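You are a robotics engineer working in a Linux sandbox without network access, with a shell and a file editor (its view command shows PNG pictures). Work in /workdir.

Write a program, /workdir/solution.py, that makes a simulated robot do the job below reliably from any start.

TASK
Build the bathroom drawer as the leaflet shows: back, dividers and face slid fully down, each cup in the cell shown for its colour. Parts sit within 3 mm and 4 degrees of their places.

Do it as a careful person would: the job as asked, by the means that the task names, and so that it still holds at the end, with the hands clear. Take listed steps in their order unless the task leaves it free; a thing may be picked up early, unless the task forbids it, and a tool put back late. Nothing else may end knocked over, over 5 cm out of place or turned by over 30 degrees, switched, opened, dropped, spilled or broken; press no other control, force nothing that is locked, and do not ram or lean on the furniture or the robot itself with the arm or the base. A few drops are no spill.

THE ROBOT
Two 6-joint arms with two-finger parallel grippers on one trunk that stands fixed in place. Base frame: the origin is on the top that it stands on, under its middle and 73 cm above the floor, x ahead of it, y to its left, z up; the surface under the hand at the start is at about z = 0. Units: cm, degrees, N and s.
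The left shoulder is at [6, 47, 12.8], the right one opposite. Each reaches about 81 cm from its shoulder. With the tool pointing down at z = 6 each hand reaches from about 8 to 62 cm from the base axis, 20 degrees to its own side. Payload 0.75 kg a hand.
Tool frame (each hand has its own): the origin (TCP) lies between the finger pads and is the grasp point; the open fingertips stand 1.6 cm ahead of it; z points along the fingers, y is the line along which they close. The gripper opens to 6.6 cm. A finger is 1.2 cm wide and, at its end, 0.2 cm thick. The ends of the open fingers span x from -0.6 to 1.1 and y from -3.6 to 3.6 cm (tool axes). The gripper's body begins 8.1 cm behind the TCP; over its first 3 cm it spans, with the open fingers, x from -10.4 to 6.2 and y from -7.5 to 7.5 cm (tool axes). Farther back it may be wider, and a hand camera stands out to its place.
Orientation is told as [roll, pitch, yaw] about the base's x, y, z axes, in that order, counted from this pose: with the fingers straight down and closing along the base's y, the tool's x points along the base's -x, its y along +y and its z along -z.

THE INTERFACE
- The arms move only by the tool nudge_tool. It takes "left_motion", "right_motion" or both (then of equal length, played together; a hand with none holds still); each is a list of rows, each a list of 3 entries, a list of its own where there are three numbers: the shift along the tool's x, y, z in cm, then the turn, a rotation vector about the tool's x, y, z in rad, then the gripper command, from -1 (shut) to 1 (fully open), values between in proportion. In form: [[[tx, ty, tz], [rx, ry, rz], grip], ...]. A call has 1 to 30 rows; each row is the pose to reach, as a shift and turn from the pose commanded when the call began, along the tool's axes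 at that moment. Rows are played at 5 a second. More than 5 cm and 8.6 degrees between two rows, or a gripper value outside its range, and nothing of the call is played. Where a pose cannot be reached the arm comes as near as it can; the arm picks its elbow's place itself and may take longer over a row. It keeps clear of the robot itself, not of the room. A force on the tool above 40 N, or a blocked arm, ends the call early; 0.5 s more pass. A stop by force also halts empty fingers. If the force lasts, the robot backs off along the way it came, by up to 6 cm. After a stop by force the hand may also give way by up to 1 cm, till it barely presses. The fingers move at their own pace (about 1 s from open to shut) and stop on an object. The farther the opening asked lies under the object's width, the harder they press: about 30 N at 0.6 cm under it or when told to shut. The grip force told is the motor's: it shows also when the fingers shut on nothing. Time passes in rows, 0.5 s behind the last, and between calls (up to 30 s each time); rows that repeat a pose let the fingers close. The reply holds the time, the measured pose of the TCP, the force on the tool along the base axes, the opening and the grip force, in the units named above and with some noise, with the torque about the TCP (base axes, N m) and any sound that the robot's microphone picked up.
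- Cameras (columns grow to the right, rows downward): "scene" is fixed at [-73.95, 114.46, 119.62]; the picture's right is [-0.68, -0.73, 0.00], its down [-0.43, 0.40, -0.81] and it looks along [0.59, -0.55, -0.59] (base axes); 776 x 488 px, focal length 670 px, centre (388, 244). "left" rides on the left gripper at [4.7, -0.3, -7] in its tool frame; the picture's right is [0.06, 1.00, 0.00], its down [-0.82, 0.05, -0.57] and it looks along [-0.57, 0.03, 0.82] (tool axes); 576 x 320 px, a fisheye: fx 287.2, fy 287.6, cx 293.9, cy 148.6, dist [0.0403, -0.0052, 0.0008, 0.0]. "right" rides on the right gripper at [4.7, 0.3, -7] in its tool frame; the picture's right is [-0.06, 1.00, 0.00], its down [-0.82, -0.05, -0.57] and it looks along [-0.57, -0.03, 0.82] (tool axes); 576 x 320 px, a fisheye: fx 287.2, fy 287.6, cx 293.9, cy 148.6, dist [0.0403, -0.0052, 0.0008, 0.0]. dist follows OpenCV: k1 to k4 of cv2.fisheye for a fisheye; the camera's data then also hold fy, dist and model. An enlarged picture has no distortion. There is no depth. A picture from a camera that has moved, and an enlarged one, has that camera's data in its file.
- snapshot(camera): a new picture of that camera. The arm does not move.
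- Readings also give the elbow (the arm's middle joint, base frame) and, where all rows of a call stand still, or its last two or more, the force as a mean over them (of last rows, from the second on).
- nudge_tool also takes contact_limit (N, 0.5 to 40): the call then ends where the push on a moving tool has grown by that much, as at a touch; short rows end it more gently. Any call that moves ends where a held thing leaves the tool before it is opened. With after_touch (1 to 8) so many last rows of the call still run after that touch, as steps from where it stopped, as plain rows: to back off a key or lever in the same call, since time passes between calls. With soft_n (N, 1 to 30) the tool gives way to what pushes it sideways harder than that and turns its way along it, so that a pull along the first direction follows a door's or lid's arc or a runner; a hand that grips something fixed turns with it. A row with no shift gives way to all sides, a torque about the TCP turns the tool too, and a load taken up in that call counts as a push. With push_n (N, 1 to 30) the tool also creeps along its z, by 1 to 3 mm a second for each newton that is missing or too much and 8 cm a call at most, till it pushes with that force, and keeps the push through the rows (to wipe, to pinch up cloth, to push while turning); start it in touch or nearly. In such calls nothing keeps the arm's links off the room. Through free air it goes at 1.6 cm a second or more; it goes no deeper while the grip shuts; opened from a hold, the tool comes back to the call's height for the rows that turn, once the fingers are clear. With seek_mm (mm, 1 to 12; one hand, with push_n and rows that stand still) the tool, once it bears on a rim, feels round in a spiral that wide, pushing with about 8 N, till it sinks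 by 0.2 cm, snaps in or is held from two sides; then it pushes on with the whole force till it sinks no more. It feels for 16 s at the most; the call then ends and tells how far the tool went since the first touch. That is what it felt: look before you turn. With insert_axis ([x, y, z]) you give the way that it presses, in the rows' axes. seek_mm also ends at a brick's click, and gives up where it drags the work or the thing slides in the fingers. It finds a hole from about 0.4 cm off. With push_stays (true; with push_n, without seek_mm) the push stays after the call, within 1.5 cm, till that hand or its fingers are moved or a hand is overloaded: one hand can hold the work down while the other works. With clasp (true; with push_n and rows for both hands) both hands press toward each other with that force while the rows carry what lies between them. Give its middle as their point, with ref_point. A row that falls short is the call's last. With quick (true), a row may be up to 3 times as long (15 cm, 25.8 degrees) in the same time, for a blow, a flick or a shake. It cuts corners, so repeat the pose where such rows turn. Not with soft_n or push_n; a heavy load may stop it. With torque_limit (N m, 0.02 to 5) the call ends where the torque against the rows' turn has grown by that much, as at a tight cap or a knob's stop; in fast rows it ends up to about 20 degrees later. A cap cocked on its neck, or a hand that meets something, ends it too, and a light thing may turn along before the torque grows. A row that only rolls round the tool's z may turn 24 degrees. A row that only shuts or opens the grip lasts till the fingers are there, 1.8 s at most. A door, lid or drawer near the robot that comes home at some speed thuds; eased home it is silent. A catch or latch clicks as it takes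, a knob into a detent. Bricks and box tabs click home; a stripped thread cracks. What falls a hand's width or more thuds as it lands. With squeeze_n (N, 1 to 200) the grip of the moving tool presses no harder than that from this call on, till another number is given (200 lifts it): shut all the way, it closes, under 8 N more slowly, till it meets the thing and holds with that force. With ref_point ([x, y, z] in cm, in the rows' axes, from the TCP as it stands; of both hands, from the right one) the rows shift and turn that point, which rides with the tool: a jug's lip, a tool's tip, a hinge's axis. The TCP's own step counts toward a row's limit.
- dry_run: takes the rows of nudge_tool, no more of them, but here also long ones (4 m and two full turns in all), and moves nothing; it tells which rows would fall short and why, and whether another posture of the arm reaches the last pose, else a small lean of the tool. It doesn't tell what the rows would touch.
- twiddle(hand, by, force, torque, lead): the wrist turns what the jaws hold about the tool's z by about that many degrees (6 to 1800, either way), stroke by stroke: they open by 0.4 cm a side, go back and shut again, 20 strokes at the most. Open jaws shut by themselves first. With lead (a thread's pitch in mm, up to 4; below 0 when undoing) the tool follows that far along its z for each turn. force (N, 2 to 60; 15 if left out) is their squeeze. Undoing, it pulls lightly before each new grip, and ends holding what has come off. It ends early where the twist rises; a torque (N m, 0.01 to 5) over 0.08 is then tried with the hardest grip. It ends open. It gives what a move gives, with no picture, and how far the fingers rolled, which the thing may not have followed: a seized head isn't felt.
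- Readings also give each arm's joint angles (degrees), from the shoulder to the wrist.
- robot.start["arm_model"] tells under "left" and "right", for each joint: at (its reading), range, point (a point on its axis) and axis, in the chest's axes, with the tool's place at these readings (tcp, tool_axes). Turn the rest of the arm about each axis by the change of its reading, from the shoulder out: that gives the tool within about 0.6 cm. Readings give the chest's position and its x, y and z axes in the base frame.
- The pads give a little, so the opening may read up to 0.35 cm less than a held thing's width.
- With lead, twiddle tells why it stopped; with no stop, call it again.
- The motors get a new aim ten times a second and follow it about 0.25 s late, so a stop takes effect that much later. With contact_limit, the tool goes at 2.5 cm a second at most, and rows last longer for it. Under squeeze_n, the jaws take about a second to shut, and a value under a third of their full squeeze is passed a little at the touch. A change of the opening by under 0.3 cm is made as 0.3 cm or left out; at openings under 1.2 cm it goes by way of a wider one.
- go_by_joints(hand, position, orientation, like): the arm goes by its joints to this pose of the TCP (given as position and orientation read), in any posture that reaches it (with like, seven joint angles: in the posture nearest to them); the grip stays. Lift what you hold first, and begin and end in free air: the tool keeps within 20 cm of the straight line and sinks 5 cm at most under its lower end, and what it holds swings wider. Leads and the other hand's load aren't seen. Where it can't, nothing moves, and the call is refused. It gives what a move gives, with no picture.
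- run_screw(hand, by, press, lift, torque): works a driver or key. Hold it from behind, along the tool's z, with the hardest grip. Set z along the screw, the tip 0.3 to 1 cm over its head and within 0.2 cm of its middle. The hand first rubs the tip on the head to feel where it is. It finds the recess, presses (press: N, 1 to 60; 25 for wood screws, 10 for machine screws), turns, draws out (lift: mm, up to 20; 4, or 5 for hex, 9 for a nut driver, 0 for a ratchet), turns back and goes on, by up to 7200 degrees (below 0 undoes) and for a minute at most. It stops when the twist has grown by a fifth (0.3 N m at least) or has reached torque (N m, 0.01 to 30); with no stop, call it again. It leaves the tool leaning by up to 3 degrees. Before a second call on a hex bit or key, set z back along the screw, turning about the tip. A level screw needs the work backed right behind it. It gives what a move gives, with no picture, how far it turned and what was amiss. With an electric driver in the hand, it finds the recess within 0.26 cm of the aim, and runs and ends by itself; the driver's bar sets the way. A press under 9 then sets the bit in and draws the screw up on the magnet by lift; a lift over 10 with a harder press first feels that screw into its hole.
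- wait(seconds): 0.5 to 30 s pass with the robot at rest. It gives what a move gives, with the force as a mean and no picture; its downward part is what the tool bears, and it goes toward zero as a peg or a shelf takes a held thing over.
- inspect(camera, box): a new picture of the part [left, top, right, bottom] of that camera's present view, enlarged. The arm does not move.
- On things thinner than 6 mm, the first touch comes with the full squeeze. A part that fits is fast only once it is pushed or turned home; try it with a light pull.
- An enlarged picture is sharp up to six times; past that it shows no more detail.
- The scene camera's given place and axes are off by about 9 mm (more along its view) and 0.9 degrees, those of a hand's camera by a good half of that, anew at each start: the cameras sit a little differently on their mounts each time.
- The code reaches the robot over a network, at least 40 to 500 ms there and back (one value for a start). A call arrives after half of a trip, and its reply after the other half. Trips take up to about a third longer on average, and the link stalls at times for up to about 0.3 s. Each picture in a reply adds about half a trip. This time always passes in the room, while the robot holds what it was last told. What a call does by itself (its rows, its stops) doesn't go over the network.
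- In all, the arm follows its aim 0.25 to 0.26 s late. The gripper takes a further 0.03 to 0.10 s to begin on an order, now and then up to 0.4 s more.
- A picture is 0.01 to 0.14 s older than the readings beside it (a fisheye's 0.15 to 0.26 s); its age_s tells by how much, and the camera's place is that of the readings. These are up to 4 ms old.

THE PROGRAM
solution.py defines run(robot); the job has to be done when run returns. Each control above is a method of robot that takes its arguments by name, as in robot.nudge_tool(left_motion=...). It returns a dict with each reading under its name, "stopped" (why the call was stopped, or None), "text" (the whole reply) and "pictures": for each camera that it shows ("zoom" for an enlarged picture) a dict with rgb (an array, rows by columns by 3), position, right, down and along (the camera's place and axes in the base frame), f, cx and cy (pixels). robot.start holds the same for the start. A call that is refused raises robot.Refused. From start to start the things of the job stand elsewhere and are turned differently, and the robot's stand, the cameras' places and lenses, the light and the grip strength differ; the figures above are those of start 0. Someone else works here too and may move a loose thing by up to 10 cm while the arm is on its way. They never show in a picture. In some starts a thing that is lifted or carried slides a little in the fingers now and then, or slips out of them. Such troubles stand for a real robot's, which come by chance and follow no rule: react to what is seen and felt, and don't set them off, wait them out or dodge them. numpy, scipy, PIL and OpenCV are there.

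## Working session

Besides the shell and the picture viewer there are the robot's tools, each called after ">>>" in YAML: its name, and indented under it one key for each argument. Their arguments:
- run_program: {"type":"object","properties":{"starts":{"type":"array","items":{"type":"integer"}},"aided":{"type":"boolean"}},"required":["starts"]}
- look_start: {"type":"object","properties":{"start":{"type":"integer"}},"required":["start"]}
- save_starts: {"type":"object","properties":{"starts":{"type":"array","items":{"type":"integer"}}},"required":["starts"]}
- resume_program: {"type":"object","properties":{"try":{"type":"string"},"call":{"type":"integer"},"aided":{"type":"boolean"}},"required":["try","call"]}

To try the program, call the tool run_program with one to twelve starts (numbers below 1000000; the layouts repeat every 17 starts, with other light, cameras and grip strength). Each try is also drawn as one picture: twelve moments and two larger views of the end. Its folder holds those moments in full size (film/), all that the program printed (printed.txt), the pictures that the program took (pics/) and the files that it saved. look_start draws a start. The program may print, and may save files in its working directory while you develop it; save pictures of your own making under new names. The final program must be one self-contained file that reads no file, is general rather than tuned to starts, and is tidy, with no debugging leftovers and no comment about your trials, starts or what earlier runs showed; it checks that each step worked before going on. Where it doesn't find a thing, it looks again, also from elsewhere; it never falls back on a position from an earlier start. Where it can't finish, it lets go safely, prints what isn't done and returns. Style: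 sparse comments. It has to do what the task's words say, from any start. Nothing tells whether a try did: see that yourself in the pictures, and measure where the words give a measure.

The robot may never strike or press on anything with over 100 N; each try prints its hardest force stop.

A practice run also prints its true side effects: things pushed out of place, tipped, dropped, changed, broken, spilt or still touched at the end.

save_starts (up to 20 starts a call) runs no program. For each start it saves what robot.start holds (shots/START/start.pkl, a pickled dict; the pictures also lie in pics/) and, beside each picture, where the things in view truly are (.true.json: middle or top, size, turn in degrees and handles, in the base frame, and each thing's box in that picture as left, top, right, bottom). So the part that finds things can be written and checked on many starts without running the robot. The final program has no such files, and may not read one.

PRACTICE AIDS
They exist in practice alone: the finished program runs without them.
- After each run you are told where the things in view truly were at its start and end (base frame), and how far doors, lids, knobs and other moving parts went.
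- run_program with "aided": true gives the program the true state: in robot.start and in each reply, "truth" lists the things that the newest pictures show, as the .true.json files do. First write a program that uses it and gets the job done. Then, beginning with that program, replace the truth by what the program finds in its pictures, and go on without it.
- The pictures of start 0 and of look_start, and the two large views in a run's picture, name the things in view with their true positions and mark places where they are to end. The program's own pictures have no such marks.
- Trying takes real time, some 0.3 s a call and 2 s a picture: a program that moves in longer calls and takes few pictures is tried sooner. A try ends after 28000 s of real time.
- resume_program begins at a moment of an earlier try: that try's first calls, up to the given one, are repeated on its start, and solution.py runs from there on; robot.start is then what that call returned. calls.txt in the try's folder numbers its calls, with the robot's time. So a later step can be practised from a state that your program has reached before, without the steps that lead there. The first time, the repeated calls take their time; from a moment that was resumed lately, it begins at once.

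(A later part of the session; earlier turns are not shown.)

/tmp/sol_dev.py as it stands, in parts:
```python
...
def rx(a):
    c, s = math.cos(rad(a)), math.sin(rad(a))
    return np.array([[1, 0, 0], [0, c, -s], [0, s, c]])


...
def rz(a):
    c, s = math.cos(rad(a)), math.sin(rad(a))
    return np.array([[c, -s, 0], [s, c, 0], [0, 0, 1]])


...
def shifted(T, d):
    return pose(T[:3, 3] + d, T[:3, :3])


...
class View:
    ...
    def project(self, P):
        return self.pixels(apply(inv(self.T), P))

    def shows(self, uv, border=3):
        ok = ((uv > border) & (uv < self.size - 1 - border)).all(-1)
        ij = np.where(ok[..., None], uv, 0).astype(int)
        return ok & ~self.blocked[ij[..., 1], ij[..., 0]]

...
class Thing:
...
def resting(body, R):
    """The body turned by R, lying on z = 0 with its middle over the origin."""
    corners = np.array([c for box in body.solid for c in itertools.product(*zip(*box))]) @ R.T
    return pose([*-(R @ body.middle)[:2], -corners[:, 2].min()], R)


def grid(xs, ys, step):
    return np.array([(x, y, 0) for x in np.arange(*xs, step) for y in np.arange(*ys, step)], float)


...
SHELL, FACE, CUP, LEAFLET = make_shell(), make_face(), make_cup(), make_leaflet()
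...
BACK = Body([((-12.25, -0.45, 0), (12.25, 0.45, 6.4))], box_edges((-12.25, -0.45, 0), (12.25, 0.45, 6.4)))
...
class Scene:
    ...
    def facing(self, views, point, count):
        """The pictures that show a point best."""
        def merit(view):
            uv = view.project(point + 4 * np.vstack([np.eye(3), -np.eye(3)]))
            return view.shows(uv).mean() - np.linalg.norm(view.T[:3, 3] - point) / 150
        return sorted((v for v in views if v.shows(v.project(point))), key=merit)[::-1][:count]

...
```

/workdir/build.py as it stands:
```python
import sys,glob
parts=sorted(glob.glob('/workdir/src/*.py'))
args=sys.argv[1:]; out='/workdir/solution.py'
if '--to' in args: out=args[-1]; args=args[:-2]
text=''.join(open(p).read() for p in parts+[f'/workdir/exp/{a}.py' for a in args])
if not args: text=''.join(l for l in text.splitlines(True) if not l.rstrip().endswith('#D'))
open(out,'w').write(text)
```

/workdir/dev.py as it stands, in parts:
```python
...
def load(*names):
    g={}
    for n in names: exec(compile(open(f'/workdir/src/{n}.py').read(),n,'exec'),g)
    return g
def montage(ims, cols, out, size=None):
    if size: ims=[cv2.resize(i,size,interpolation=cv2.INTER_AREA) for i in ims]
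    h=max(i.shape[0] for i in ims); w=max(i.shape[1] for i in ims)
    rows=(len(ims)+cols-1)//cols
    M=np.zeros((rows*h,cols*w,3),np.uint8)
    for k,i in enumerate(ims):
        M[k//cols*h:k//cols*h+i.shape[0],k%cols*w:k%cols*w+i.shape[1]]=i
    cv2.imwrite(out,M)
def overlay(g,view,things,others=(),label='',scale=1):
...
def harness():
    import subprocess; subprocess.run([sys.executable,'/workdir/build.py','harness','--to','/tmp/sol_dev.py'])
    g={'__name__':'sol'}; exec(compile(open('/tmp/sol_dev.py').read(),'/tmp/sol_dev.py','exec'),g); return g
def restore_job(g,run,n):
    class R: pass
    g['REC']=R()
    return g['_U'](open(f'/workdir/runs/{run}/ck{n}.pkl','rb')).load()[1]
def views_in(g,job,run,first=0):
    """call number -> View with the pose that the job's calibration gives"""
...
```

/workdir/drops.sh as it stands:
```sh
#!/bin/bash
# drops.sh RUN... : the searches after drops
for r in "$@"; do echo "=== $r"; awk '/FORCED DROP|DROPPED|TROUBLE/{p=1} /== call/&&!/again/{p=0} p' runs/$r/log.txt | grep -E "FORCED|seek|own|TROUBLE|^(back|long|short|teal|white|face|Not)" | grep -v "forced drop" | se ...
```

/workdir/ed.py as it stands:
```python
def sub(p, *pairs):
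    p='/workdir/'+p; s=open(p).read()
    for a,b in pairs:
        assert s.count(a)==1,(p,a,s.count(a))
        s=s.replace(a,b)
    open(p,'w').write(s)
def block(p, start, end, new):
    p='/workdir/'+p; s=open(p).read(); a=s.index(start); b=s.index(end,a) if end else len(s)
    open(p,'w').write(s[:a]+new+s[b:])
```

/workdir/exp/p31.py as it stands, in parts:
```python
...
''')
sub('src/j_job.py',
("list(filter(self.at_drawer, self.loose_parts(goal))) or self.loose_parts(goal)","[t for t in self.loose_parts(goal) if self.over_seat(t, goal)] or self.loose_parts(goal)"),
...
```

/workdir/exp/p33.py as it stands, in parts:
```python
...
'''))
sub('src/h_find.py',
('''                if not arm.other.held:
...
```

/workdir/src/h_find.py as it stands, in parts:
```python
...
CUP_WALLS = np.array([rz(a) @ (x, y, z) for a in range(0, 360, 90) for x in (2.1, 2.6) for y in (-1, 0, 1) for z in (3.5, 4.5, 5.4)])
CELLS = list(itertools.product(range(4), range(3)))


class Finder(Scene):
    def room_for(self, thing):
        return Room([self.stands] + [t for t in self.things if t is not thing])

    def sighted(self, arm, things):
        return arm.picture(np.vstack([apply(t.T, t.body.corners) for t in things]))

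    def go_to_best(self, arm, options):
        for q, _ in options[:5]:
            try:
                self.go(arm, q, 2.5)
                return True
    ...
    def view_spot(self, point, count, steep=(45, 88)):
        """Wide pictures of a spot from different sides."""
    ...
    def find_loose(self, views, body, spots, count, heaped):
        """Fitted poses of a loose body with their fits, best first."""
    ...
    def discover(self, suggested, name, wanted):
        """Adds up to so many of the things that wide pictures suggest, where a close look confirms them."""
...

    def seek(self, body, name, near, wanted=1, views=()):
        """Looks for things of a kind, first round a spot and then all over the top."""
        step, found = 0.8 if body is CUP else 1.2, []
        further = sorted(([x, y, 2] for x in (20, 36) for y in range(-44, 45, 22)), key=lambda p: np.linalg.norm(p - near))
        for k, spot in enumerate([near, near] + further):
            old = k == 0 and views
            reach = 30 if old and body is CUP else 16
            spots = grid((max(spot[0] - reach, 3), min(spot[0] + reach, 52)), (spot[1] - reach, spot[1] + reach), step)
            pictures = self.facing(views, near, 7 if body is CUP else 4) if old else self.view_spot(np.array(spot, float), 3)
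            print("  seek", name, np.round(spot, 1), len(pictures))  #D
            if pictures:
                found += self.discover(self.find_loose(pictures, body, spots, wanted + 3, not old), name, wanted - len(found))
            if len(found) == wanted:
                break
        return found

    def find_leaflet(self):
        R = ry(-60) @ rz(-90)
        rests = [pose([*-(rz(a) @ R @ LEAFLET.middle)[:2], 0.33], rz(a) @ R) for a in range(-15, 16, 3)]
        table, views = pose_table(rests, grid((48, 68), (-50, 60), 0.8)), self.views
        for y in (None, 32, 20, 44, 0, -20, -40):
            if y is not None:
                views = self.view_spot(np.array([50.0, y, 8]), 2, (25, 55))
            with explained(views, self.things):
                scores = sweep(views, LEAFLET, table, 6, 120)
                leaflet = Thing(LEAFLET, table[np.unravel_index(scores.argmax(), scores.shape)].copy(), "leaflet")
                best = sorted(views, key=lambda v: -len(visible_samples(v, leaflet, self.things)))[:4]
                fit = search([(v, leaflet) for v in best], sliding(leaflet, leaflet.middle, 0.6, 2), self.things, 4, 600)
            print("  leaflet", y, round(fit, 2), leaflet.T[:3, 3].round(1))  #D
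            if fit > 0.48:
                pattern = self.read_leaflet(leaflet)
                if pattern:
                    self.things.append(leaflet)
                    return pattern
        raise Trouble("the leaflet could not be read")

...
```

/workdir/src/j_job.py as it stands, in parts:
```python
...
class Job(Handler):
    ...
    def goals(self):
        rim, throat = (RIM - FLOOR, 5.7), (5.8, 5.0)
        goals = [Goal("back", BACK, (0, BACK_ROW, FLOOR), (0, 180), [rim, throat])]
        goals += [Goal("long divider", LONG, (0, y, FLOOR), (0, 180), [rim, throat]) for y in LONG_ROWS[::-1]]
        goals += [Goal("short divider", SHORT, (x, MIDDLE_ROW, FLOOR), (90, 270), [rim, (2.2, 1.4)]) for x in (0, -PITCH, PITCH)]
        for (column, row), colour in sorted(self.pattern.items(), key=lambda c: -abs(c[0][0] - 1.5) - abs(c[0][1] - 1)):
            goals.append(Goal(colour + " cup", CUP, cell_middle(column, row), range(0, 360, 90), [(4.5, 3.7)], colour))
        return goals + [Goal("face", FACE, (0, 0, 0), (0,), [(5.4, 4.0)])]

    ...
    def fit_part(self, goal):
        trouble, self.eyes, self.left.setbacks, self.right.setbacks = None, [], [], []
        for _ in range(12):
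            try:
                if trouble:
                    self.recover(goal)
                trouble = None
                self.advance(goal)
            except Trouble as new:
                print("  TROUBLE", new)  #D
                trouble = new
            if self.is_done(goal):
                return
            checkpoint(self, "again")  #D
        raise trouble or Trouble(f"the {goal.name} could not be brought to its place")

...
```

```bash
cd /workdir && N=16 ./drops.sh 033_start10 033_start11; grep -n "FORCED\|TROUBLE" runs/033_start13/log.txt | head -12; for s in 0 2 4 7 8; do echo "== $s: $(grep -c FORCED runs/033_start$s/log.txt) drops, $(grep -c ' seek' runs/033_start$s/log.txt) seeks"; grep TROUBLE runs/033_start$s/log.txt | grep -v forced | cut -c1-100 | uniq -c; done
```

```text
=== 033_start10
 FORCED DROP back 0.53 [38.74 -6.47 25.77]
 seek back [38.8 -6.5 3. ] 3
 own 0.1 False [ 43. -18.7 8.3] [0.57 0.77 0.29]
 own 0.11 False [ 36.2 -17.8 7.5] [-0.21 0.3 -0.93]
 own 0.08 False [ 32.7 -23.1 4.2] [0.11 0.93 0.36]
 own 0.4 False [ 51.2 -18.9 2.7] [ 0.16 0.93 -0.33]
 own 0.21 False [52.7 -6.7 4. ] [ 0.24 0.04 -0.97]
 own 0.05 False [ 35. -16.2 5.6] [ 0. 0.95 -0.31]
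 seek back [36 0 2] 3
 own 0.43 False [52.5 -2.2 2. ] [0.21 0.98 0.03]
 seek back [ 36 -22 2] 3
 seek back [20 0 2] 3
 seek back [ 20 -22 2] 3
 own 0.1 False [ 34.8 -17.6 6.5] [ 0.05 0.58 -0.81]
 own 0.21 False [ 30.1 -21.6 3.3] [ 0.1 -0.99 -0.02]
 seek back [36 22 2] 3
=== 033_start11
 FORCED DROP back 0.41 [ 39.57 -12.35 18.63]
 seek back [ 39.6 -12.2 3. ] 3
 own 0.23 False [45.7 2.5 4.6] [ 0.01 0.24 -0.97]
 own 0.06 False [ 51.3 -20.8 5.6] [0.31 0.78 0.55]
 own 0.01 False [42.6 -7.1 2.6] [-0.03 0.96 0.28]
 seek back [ 39.6 -12.2 3. ] 3
 own 0.29 False [45.9 -1.6 2.5] [-0. -0.27 0.96]
 own 0.1 False [ 50.2 -14.4 2.6] [0.05 0.86 0.51]
 own 0.11 False [45.9 -5.7 4.5] [-0.01 -0.29 0.96]
 own 0.46 False [43.7 -1.7 3.7] [0.11 0.95 0.29]
 own 0.11 False [48.4 2. 5.7] [-0.18 0.94 0.28]
 own 0.07 False [46.6 -2.7 6.8] [-0.29 0.89 0.34]
 seek back [ 36 -22 2] 3
 seek back [36 0 2] 3
 own 0.07 False [ 41.9 -14.6 9.3] [0.18 0.63 0.76]
 own 0.42 True [ 31.1 -16.8 2.7] [ 0.03 -0.97 -0.25]
42:  FORCED DROP back 0.85 [37.13 10.97 16.61]
43:  TROUBLE forced drop
296:  FORCED DROP teal cup 0.88 [33.86  1.87 14.18]
297:  TROUBLE forced drop
357:  FORCED DROP white cup 0.64 [45.82 13.81 15.68]
359:  TROUBLE forced drop
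428:  TROUBLE no white cup was found
463:  TROUBLE no white cup was found
507:  TROUBLE no white cup was found
548:  TROUBLE no white cup was found
598:  TROUBLE no white cup was found
642:  TROUBLE no white cup was found
== 0: 4 drops, 7 seeks
      1   TROUBLE the left arm was stopped: stopped in row 15 (left hand): the held thing left the tool; the
== 2: 4 drops, 5 seeks
== 4: 5 drops, 7 seeks
      1   TROUBLE the left arm was stopped: stopped in row 7 (left hand): the held thing left the tool; the 
== 7: 4 drops, 6 seeks
      1   TROUBLE the drawer has been moved
== 8: 5 drops, 9 seeks
      2   TROUBLE the short divider cannot be put in as it is held
```

```bash
cd /workdir && python - <<'EOF'
import cv2, numpy as np
ims=[cv2.imread(f'runs/033_start{s}/film.png')[600:1000,:640] for s in (10,13)]
cv2.imwrite('/tmp/m.png',np.hstack(ims))
EOF
```

```text
(no output)
```

View /tmp/m.png

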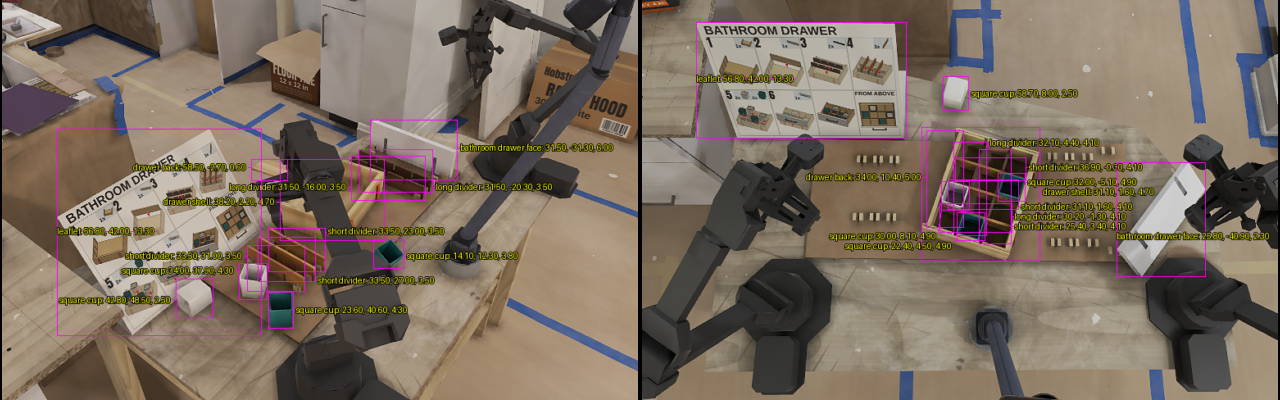

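```bash
cd /workdir && for s in 0 2 4 7 8; do echo "== $s"; awk '/FORCED DROP|DROPPED/{p=1} /^(back|long|short|teal|white|face)/{if(p)print substr($0,1,22); p=0} p' runs/033_start$s/log.txt | grep -E "FORCED|seek|own|^(back|long|short|teal|white|face)" | sed 's/  */ /g; s/short divider/S/; s/long divider/L/; s/FORCED DROP/\nDROP/; s/False //; s/\] \[.*//' | tr '\n' '|' | sed 's/| |/\n/g' | cut -c1-420; echo; done
```

```text
== 0
 |DROP back 0.68 [24.88 -4.8 15.99]| seek back [24.8 -4.7 3. ] 3| own 0.76 [26.8 -2.3 6. | own 0.9 [26.8 -2.3 6. |back 9.3 [('left', [-4
DROP L 0.87 [29.65 -1.45 13.24]| own 0.22 [29.8 0.7 3.8| seek L [29. 0.5 3. ] 3| own 0.84 [28.2 0.5 5.4| own 0.88 [28.1 0.5 5.4|L 9.0 [('le
DROP white cup 0.34 [37.5 26.35 15.37]| seek cup [37.6 26.1 3. ] 3| own 0.85 [31.8 32.8 3.8| own 0.94 [31.8 32.7 3.8|white cup 5.4 [('left'| seek cup [31.8 33.1 3. ] 3| own 0.87 [32. 27. 3.8| own 0.95 [32. 27. 3.8|white cup 5.8 [('left'
DROP face 0.33 [24.09 -5.65 27.5 ]| seek face [24.1 -5.8 3. ] 3| own 0.87 [20.8 -5.7 10. | own 0.79 [20.8 -5.7 10.1|face 1.4 [('right', [0|

== 2
 |DROP back 0.32 [45.74 13.6 24.39]| seek back [45.8 13.7 3. ] 3| own 0.73 [50.2 13.4 1.8| own 0.93 [50.2 13.3 1.9|back 14.7 [('left', [-
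DROP S 0.35 [33.84 16.62 16.08]| seek S [33.9 16.5 3. ] 3| own 0.86 [33.7 15.5 8. | own 0.77 [33.7 15.5 8. |S 0.0 [('l
DROP teal cup 0.19 [20.14 28.35 15.52]| seek cup [20.1 28.2 3. ] 3| own 0.8 [22. 34.7 3.6| own 0.64 [22.1 34.7 3.6|teal cup 8.7 [('left',
DROP face 0.19 [ 31.75 -27.43 16.13]| seek face [ 31.9 -27.2 3. ] 3| own 0.92 [ 32.1 -30.5 5. | own 0.93 [ 32.1 -30.5 5. |face 0.6 [('right', [0|

== 4
 |DROP back 0.74 [32.88 -6.1 16.16]| seek back [32.9 -5.9 3. ] 3| own 0.73 [33.2 -2.1 6.1| own 0.78 [33.2 -2.1 6. |back 9.3 [('right', [-
DROP S 0.29 [33.1 10.11 13.96]| seek S [33.2 10. 3. ] 3| own 0.91 [31.8 11.7 2.3| own 0.97 [31.8 11.6 2.4|S 10.8 [('
DROP teal cup 0.49 [32.07 -0.46 13.5 ]| seek cup [32. -0.4 3. ] 3| own 0.76 [30. 1.7 9.2| own 0.66 [30.1 1.7 9.2|teal cup 1.8 [('right'
DROP white cup 0.29 [43.84 19.82 15.05]| seek cup [43.8 19.7 3. ] 3| own 0.91 [44.8 19.2 4.3| own 0.88 [44.8 19.1 4.3|white cup 3.1 [('left'| seek cup [44.7 19.3 3. ] 3| own 0.91 [45. 19.4 4.3| own 0.98 [45. 19.4 4.3|white cup 3.1 [('left'
DROP face 0.64 [ 35.32 -26.9 16.19]| seek face [ 35.5 -26.8 3. ] 3| own 0.7 [ 34.1 -21.3 4.2| own 0.82 [ 34.1 -21.3 4.2|face 17.2 [('right', [|

== 7
 |DROP back 0.53 [32.31 -4.3 19.68]| seek back [32.3 -4.2 3. ] 3| own 0.68 [37.4 -4.2 7.5| own 0.86 [37.4 -4.2 7.5|back 6.7 [('right', [6
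DROP S 0.25 [31.91 16.5 15.11]| seek S [31.9 16.4 3. ] 3| own 0.9 [38.9 15.8 5.6| own 0.88 [38.9 15.8 5.6|S 8.7 [('l
DROP teal cup 0.98 [29.45 1.24 14.14]| own 0.0 [28.9 -1.2 4.7| seek cup [29.2 -0.6 3. ] 3| own 0.73 [25.6 5. 8.6| own 0.76 [25.7 5. 8.6|teal cup 1.0 [('left',
DROP face 0.18 [ 32.03 -27.64 15.97]| seek face [ 32. -27.6 3. ] 3| own 0.9 [ 32.1 -27.8 7.5| own 0.89 [ 32.1 -27.7 7.6|face 0.6 [('right', [0|

== 8
 |DROP back 0.2 [ 34.12 -29.49 15.72]| seek back [ 34.3 -29.3 3. ] 3| own 0.92 [ 34. -29.2 4.5| own 0.87 [ 34. -29.2 4.5|back 4.8 [('right', [0
DROP S 0.74 [32.95 -5.7 13.8 ]| seek S [32.9 -5.8 3. ] 3| own 0.88 [36.2 -7.4 7.5| own 0.91 [36.2 -7.4 7.6|S 10.3 [('
DROP S 0.3 [32.54 7.41 13.74]| seek S [32.6 7.3 3. ] 3| own 0.87 [34.2 5. 1.8| own 0.88 [34.2 5.1 1.9|S 10.0 [('
DROP teal cup 0.92 [23.43 -9.2 14.94]| own 0.27 [ 22.8 -11.4 5.6| seek cup [ 22.7 -11.4 3. ] 3| own 0.43 [26.7 -9.5 9. | seek cup [ 22.7 -11.4 3. ] 3| own 0.84 [ 29.4 -10.8 7.6| own 0.59 [ 29.3 -10.9 7.6|teal cup 1.1 [('right'
DROP face 0.73 [ 34.1 -29.15 15.75]| seek face [ 34.3 -29. 3. ] 3| own 0.53 [ 33.7 -28.2 8.5| own 0.39 [ 33.6 -27.5 8.1| seek face [ 33.7 -28.2 3. ] 3| own 0.73 [ 33.6 -25. 7.2| own 0.8 [ 33.7 -25. 7.2|face 17.2 [('right', [|
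```

```bash
cd /workdir && cat > /tmp/e.py <<'EOF'
import sys; sys.path.insert(0,'/workdir')
from ed import *
block('src/h_find.py','    def seek(self','    def find_leaflet(self','''    def seek(self, body, name, near, wanted=1, views=()):
        """Looks for things of a kind, first round a spot and then all over the top, as long as looks are left."""
        step, found = 0.8 if body is CUP else 1.2, []
        further = sorted(([x, y, 2] for x in (19, 36, 52) for y in range(-44, 45, 22)), key=lambda p: np.linalg.norm(p - near))
        for k, spot in enumerate(([near, near] + further)[:self.looks_left]):
            self.looks_left -= 1
            old = k == 0 and views
            reach = 26 if old and body is CUP else 16
            spots = grid((max(spot[0] - reach, 3), spot[0] + reach), (spot[1] - reach, spot[1] + reach), step)
            pictures = self.facing(views, near, 7 if body is CUP else 4) if old else self.view_spot(np.array(spot, float), 3)
            print("  seek", name, np.round(spot, 1), len(pictures))  #D
            if pictures:
                found += self.discover(self.find_loose(pictures, body, spots, wanted + 3, not old), name, wanted - len(found))
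            if len(found) == wanted:
                break
        return found

''')
sub('src/h_find.py',('''class Finder(Scene):
''','''class Finder(Scene):
    looks_left = LOOKS

'''),('''CELLS = list(itertools.product(range(4), range(3)))
''','''CELLS = list(itertools.product(range(4), range(3)))
LOOKS = 30
'''))
sub('src/j_job.py',('''        trouble, self.eyes, self.left.setbacks, self.right.setbacks = None, [], [], []
''','''        trouble, self.looks_left = None, LOOKS
        self.eyes, self.left.setbacks, self.right.setbacks = [], [], []
'''))
EOF
python /tmp/e.py; python - <<'EOF'
import json,glob
for s in range(17):
    tr=json.load(open(f'/workdir/shots/{s}/pics/000_scene.true.json'))['things']
    b=[o for o in tr if 'board' in o['name']]; by=b[0]['centre'][1] if b else 4
    print(s,[(round(o['centre'][0]-26.5),round(o['centre'][1]-by-26)) for o in tr if 'cup' in o['name']],end='; ')
EOF
grep "== call" runs/033_start10/log.txt | head -4; sed -n 355,362p runs/033_start13/log.txt | grep "== call"
```

```text
0 [(-2, 14), (-15, -10), (10, 10), (-9, -2)]; 1 [(-7, 13), (9, 8), (16, 8), (-10, -6)]; 2 [(-8, 2), (10, 6), (-7, -6), (-4, 11)]; 3 [(-9, -3), (-8, 19), (16, 8), (1, 8)]; 4 [(-6, -3), (9, 8), (16, 8), (-7, 18)]; 5 [(-13, 1), (-12, -7), (16, 8), (7, 8)]; 6 [(-8, -13), (-15, -3), (16, 8), (-6, 10)]; 7 [(-8, 0), (-7, 8), (16, 8), (9, 10)]; 8 [(-7, 10), (3, 9), (-9, -8), (-7, 2)]; 9 [(-8, 8), (-9, -2), (9, 11), (1, 8)]; 10 [(-12, -18), (8, 8), (16, 18), (-3, 11)]; 11 [(-12, -19), (9, 8), (16, 8), (0, 18)]; 12 [(-8, 18), (-9, -1), (8, 6), (1, 8)]; 13 [(-4, 11), (8, 12), (16, 8), (-10, -8)]; 14 [(-12, -3), (-7, 12), (16, 8), (0, 11)]; 15 [(-4, 11), (4, 12), (14, 8), (-9, -6)]; 16 [(-7, 11), (4, 9), (14, 7), (-9, -4)]; == call 49 t=161.7 surveyed
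== call 64 t=240.3 back
== call 86 t=293.2 again
== call 441 t=1918.3 again
== call 929 t=2026.1 again
```

```bash
cd /workdir && python build.py harness; echo 'Job.build = lambda self: [self.fit_part(g) for g in self.goals()[:1] if not self.is_done(g)] and ""' >> solution.py; echo "033_start10 86" > resume.txt
```

```text
(no output)
```

>>> resume_program:
  try: "033_start10"
  call: 86

```text
start 10: the program ran to its end; ended at 2460 s after 490 calls; force stops 0; side effects: none; picture: runs/034_start10/film.png
truly, at the start (base frame, cm): drawer shell middle [38.2, 2.2, 4.7], turned -81.0 degrees; drawer back middle [31.5, -24.8, 4.4], turned 0.0 degrees; long divider middle [31.5, -16.0, 3.5], turned 0.0 degrees; long divider middle [31.5, -20.3, 3.5], turned 0.0 degrees; short divider middle [33.5, 23.0, 3.5], turned 0.0 degrees; short divider middle [33.5, 27.0, 3.5], turned 0.0 degrees; short divider middle [33.5, 31.0, 3.5], turned 0.0 degrees; square cup middle [14.1, 12.3, 3.8], turned -13.0 degrees; square cup middle [34.0, 37.9, 4.3], turned -62.0 degrees; square cup middle [42.8, 48.5, 2.5], turned 174.0 degrees; square cup middle [23.6, 40.6, 4.3], turned -49.0 degrees; bathroom drawer face middle [31.5, -31.3, 6.0], turned 0.0 degrees; drawer kit board middle [31.5, 4.0, 1.4], turned -90.0 degrees; leaflet middle [56.8, 42.0, 13.3], turned -90.0 degrees
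truly, at the end (base frame, cm): drawer shell middle [38.2, 2.2, 4.7], turned -81.0 degrees; drawer back middle [58.5, -2.7, 0.6], turned 176.0 degrees; long divider middle [31.5, -16.0, 3.5], turned 0.0 degrees; long divider middle [31.5, -20.3, 3.5], turned 0.0 degrees; short divider middle [33.5, 23.0, 3.5], turned 0.0 degrees; short divider middle [33.5, 27.0, 3.5], turned 0.0 degrees; short divider middle [33.5, 31.0, 3.5], turned 0.0 degrees; square cup middle [14.1, 12.3, 3.8], turned -13.0 degrees; square cup middle [34.0, 37.9, 4.3], turned -62.0 degrees; square cup middle [42.8, 48.5, 2.5], turned 174.0 degrees; square cup middle [23.6, 40.6, 4.3], turned -49.0 degrees; bathroom drawer face middle [31.5, -31.3, 6.0], turned 0.0 degrees
DROPPED back [38.77 -6.54 25.78] | TROUBLE no back was found | TROUBLE no back was found | TROUBLE no back was found | TROUBLE no back was found | <run_path>.Trouble: no back was found | calls 490 pics 139 t 2460.0 real 2913 cpu 1186
```

```bash
cd /workdir; N=30 ./drops.sh 034_start10
```

```text
=== 034_start10
 seek back [38.8 -6.5 3. ] 3
 own 0.48 False [55.4 -3.2 2.5] [-0.2 0.98 0.08]
 seek back [38.8 -6.5 3. ] 3
 own 0.47 False [54.4 -2.3 1.6] [0.2 0.98 0.03]
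 seek back [36 0 2] 3
 own 0.11 False [ 20.9 -15.6 7.4] [0.33 0.26 0.91]
 own 0.48 False [52.4 -2.2 2. ] [-0.21 0.98 -0.03]
 own 0.1 False [ 24.1 -13.5 9.4] [ 0.33 0.3 -0.9 ]
 own 0.09 False [51.1 14.8 7.3] [-0.43 0.87 -0.22]
 seek back [52 0 2] 3
 seek back [ 36 -22 2] 3
 own 0.15 False [ 47.7 -10. 12. ] [-0. 0.14 -0.99]
 seek back [ 52 -22 2] 3
 own 0.49 False [ 59.2 -18.5 0.4] [ 0. -0.95 -0.32]
 own 0.46 False [ 52.8 -17.7 0.5] [ 0.03 -0.97 0.23]
 own 0.31 False [59.8 -5.9 3.1] [ 0.2 0.46 -0.87]
 seek back [19 0 2] 3
 own 0.09 False [ 3.7 12.9 7. ] [-0.33 0.92 0.22]
 seek back [ 19 -22 2] 3
 seek back [36 22 2] 3
 own 0.29 False [51.6 17.6 23.6] [0.78 0.47 0.41]
 own 0.09 False [50.9 10.8 7.7] [0.58 0.81 0.06]
 own 0.07 False [20.4 33.5 7.2] [0.34 0.55 0.76]
 seek back [52 22 2] 3
 own 0.09 False [65.8 14. 23.9] [0.53 0.76 0.37]
 seek back [19 22 2] 3
 seek back [ 36 -44 2] 3
 own 0.1 False [ 25.6 -53.5 2. ] [-0.06 0.94 -0.32]
 own 0.11 False [ 22.6 -48.3 3. ] [ 0.07 0.26 -0.96]
 own 0.32 False [ 38.8 -61.1 3.2] [-0.01 0.61 -0.79]
```

```bash
cd /workdir && cat > /tmp/t.py <<'EOF'
import sys; sys.path.insert(0,'/workdir')
from dev import *
g=harness(); globals().update({k:v for k,v in g.items() if k!='__name__'})
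job=restore_job(g,'033_start10',86); V=views_in(g,job,'034_start10',86); ks=sorted(V); print(ks[:22])
th=Thing(BACK,shifted(resting(BACK,rz(176)@rx(90)),[58.3,-2.5,0.1]))
ims=[overlay(g,V[k],[th],(),str(k)) for k in ks[:20] if V[k].shows(V[k].project(th.middle))][:6]
montage(ims,3,'/tmp/m.png',(420,420))
EOF
python /tmp/t.py
```

```text
[91, 94, 97, 100, 103, 107, 111, 114, 118, 121, 125, 129, 132, 136, 140, 144, 147, 150, 154, 158, 162, 165]
```

View /tmp/m.png

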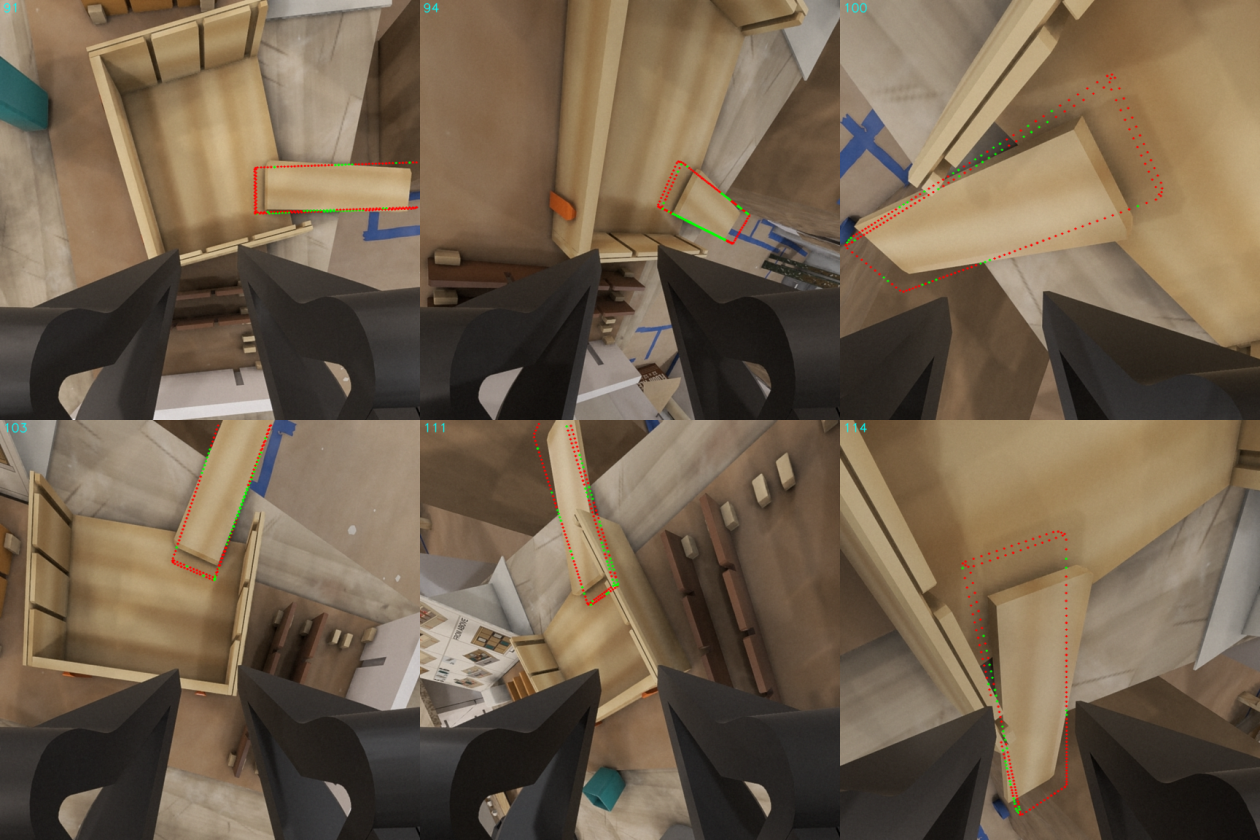

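```bash
cd /workdir && python build.py harness; echo 'LOOKS=7' >> solution.py; echo "033_start13 929" > resume.txt
```

```text
(no output)
```

>>> resume_program:
  try: "033_start13"
  call: 929

```text
start 13: the program ran to its end; ended at 2477 s after 160 calls; force stops 0; side effects: none; picture: runs/035_start13/film.png
truly, at the start (base frame, cm): drawer shell middle [31.0, 1.7, 4.7], turned -18.0 degrees; drawer back middle [30.4, -24.7, 4.4], turned -1.0 degrees; long divider middle [30.5, -15.9, 3.5], turned -1.0 degrees; long divider middle [30.5, -20.2, 3.5], turned -1.0 degrees; short divider middle [33.2, 23.1, 3.5], turned -1.0 degrees; short divider middle [33.2, 27.1, 3.5], turned -1.0 degrees; short divider middle [33.3, 31.1, 3.5], turned -1.0 degrees; square cup middle [22.9, 41.2, 4.3], turned 56.0 degrees; square cup middle [34.6, 42.6, 4.3], turned -79.0 degrees; square cup middle [42.8, 38.4, 4.3], turned -91.0 degrees; square cup middle [16.3, 22.5, 4.3], turned 165.0 degrees; bathroom drawer face middle [25.8, -40.9, 2.3], turned -40.0 degrees; drawer kit board middle [30.9, 4.1, 1.4], turned -91.0 degrees; leaflet middle [56.8, 42.0, 13.3], turned -90.0 degrees
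truly, at the end (base frame, cm): drawer shell middle [31.1, 1.6, 4.7], turned -18.0 degrees; drawer back middle [34.0, 10.4, 5.0], turned -18.0 degrees; long divider middle [32.0, 4.4, 4.1], turned 162.0 degrees; long divider middle [30.2, -1.3, 4.1], turned -18.0 degrees; short divider middle [31.1, 1.6, 4.1], turned 72.0 degrees; short divider middle [25.4, 3.4, 4.1], turned 72.0 degrees; short divider middle [36.8, -0.3, 4.1], turned -108.0 degrees; square cup middle [32.0, -5.1, 4.9], turned 163.0 degrees; square cup middle [30.0, 8.1, 4.9], turned -18.0 degrees; square cup middle [39.6, -1.3, 4.9], turned 72.0 degrees; square cup middle [22.4, 4.5, 4.9], turned 72.0 degrees; bathroom drawer face middle [27.4, -9.9, 6.0], turned -18.0 degrees; leaflet middle [56.8, 42.0, 13.3], turned -90.0 degrees
DROPPED cup [45.79 13.79 15.67] | Not done:  | calls 160 pics 36 t 2477.3 real 671 cpu 119
```

```bash
cd /workdir; N=30 ./drops.sh 035_start13
```

```text
=== 035_start13
```

```bash
cd /workdir && python build.py && wc -l solution.py && grep -n "#D\|dbg\|checkpoint\|print(\|open(\|pickle\|truth" solution.py; python - <<'EOF'
import ast,re,builtins,symtable
src=open('/workdir/solution.py').read(); tree=ast.parse(src)
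defs=[n.name for n in ast.walk(tree) if isinstance(n,(ast.FunctionDef,ast.ClassDef))]
print('unused',[d for d in defs if len(re.findall(r'\b'+d+r'\b',src))<2 and not d.startswith('__')])
g={}; exec(compile(src,'s','exec'),g)
def walk(t):
    for s in t.get_symbols():
        if s.is_global() and s.is_referenced() and s.get_name() not in g and not hasattr(builtins,s.get_name()): print('undefined',s.get_name(),t.get_name())
        if t.get_type()=='function' and s.is_local() and s.is_assigned() and not s.is_referenced() and s.get_name()!='_' and not any(s.get_name() in [x.get_name() for x in c.get_symbols()] for c in t.get_children()): print('unused local',s.get_name(),t.get_name())
    for c in t.get_children(): walk(c)
walk(symtable.symtable(src,'s','exec'))
print('unused globals',[k for k in g if not k.startswith('__') and len(re.findall(r'\b'+k+r'\b',src))<2])
print(max(map(len,src.splitlines())),sum(len(l)>130 for l in src.splitlines()))
EOF
grep -n "#" solution.py | grep -v "# ------"; cp solution.py final_a.py
```

```text
2389 solution.py
2389:    print(f"Not done: {undone}" if undone else "The drawer is built.")
unused []
undefined box top
undefined radius top
undefined b top
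undefined a top
undefined c top
undefined x top
undefined y top
undefined z top
unused local outline make_cup
unused local wall make_cup
unused local grip rows
unused local start play
unused local sign finger_mask
unused local half picture
unused local links residuals
unused local frame residuals
unused local x hand_balls
unused local g hands_on
unused local last_cost best_chain
unused local before best_chain
unused local after best_chain
unused local middle look_alikes
unused local R find_leaflet
unused globals []
133 2
651:# Where each plate's rack stands on the board.
657:# The raised counter beside the board, and the space that is left to what lies on it.
802:        way[:, 5] = np.clip(way[:, 5], self.q[5] - 172, self.q[5] + 172)  # a dry run follows half a turn at most
```

```bash
cd /workdir && cmp solution.py final_a.py && wc -l solution.py && python -c "import ast;ast.parse(open('solution.py').read());print('parses')" && grep -n "open(\|pickle\|imwrite\|truth" solution.py | head
```

```text
2389 solution.py
parses
```

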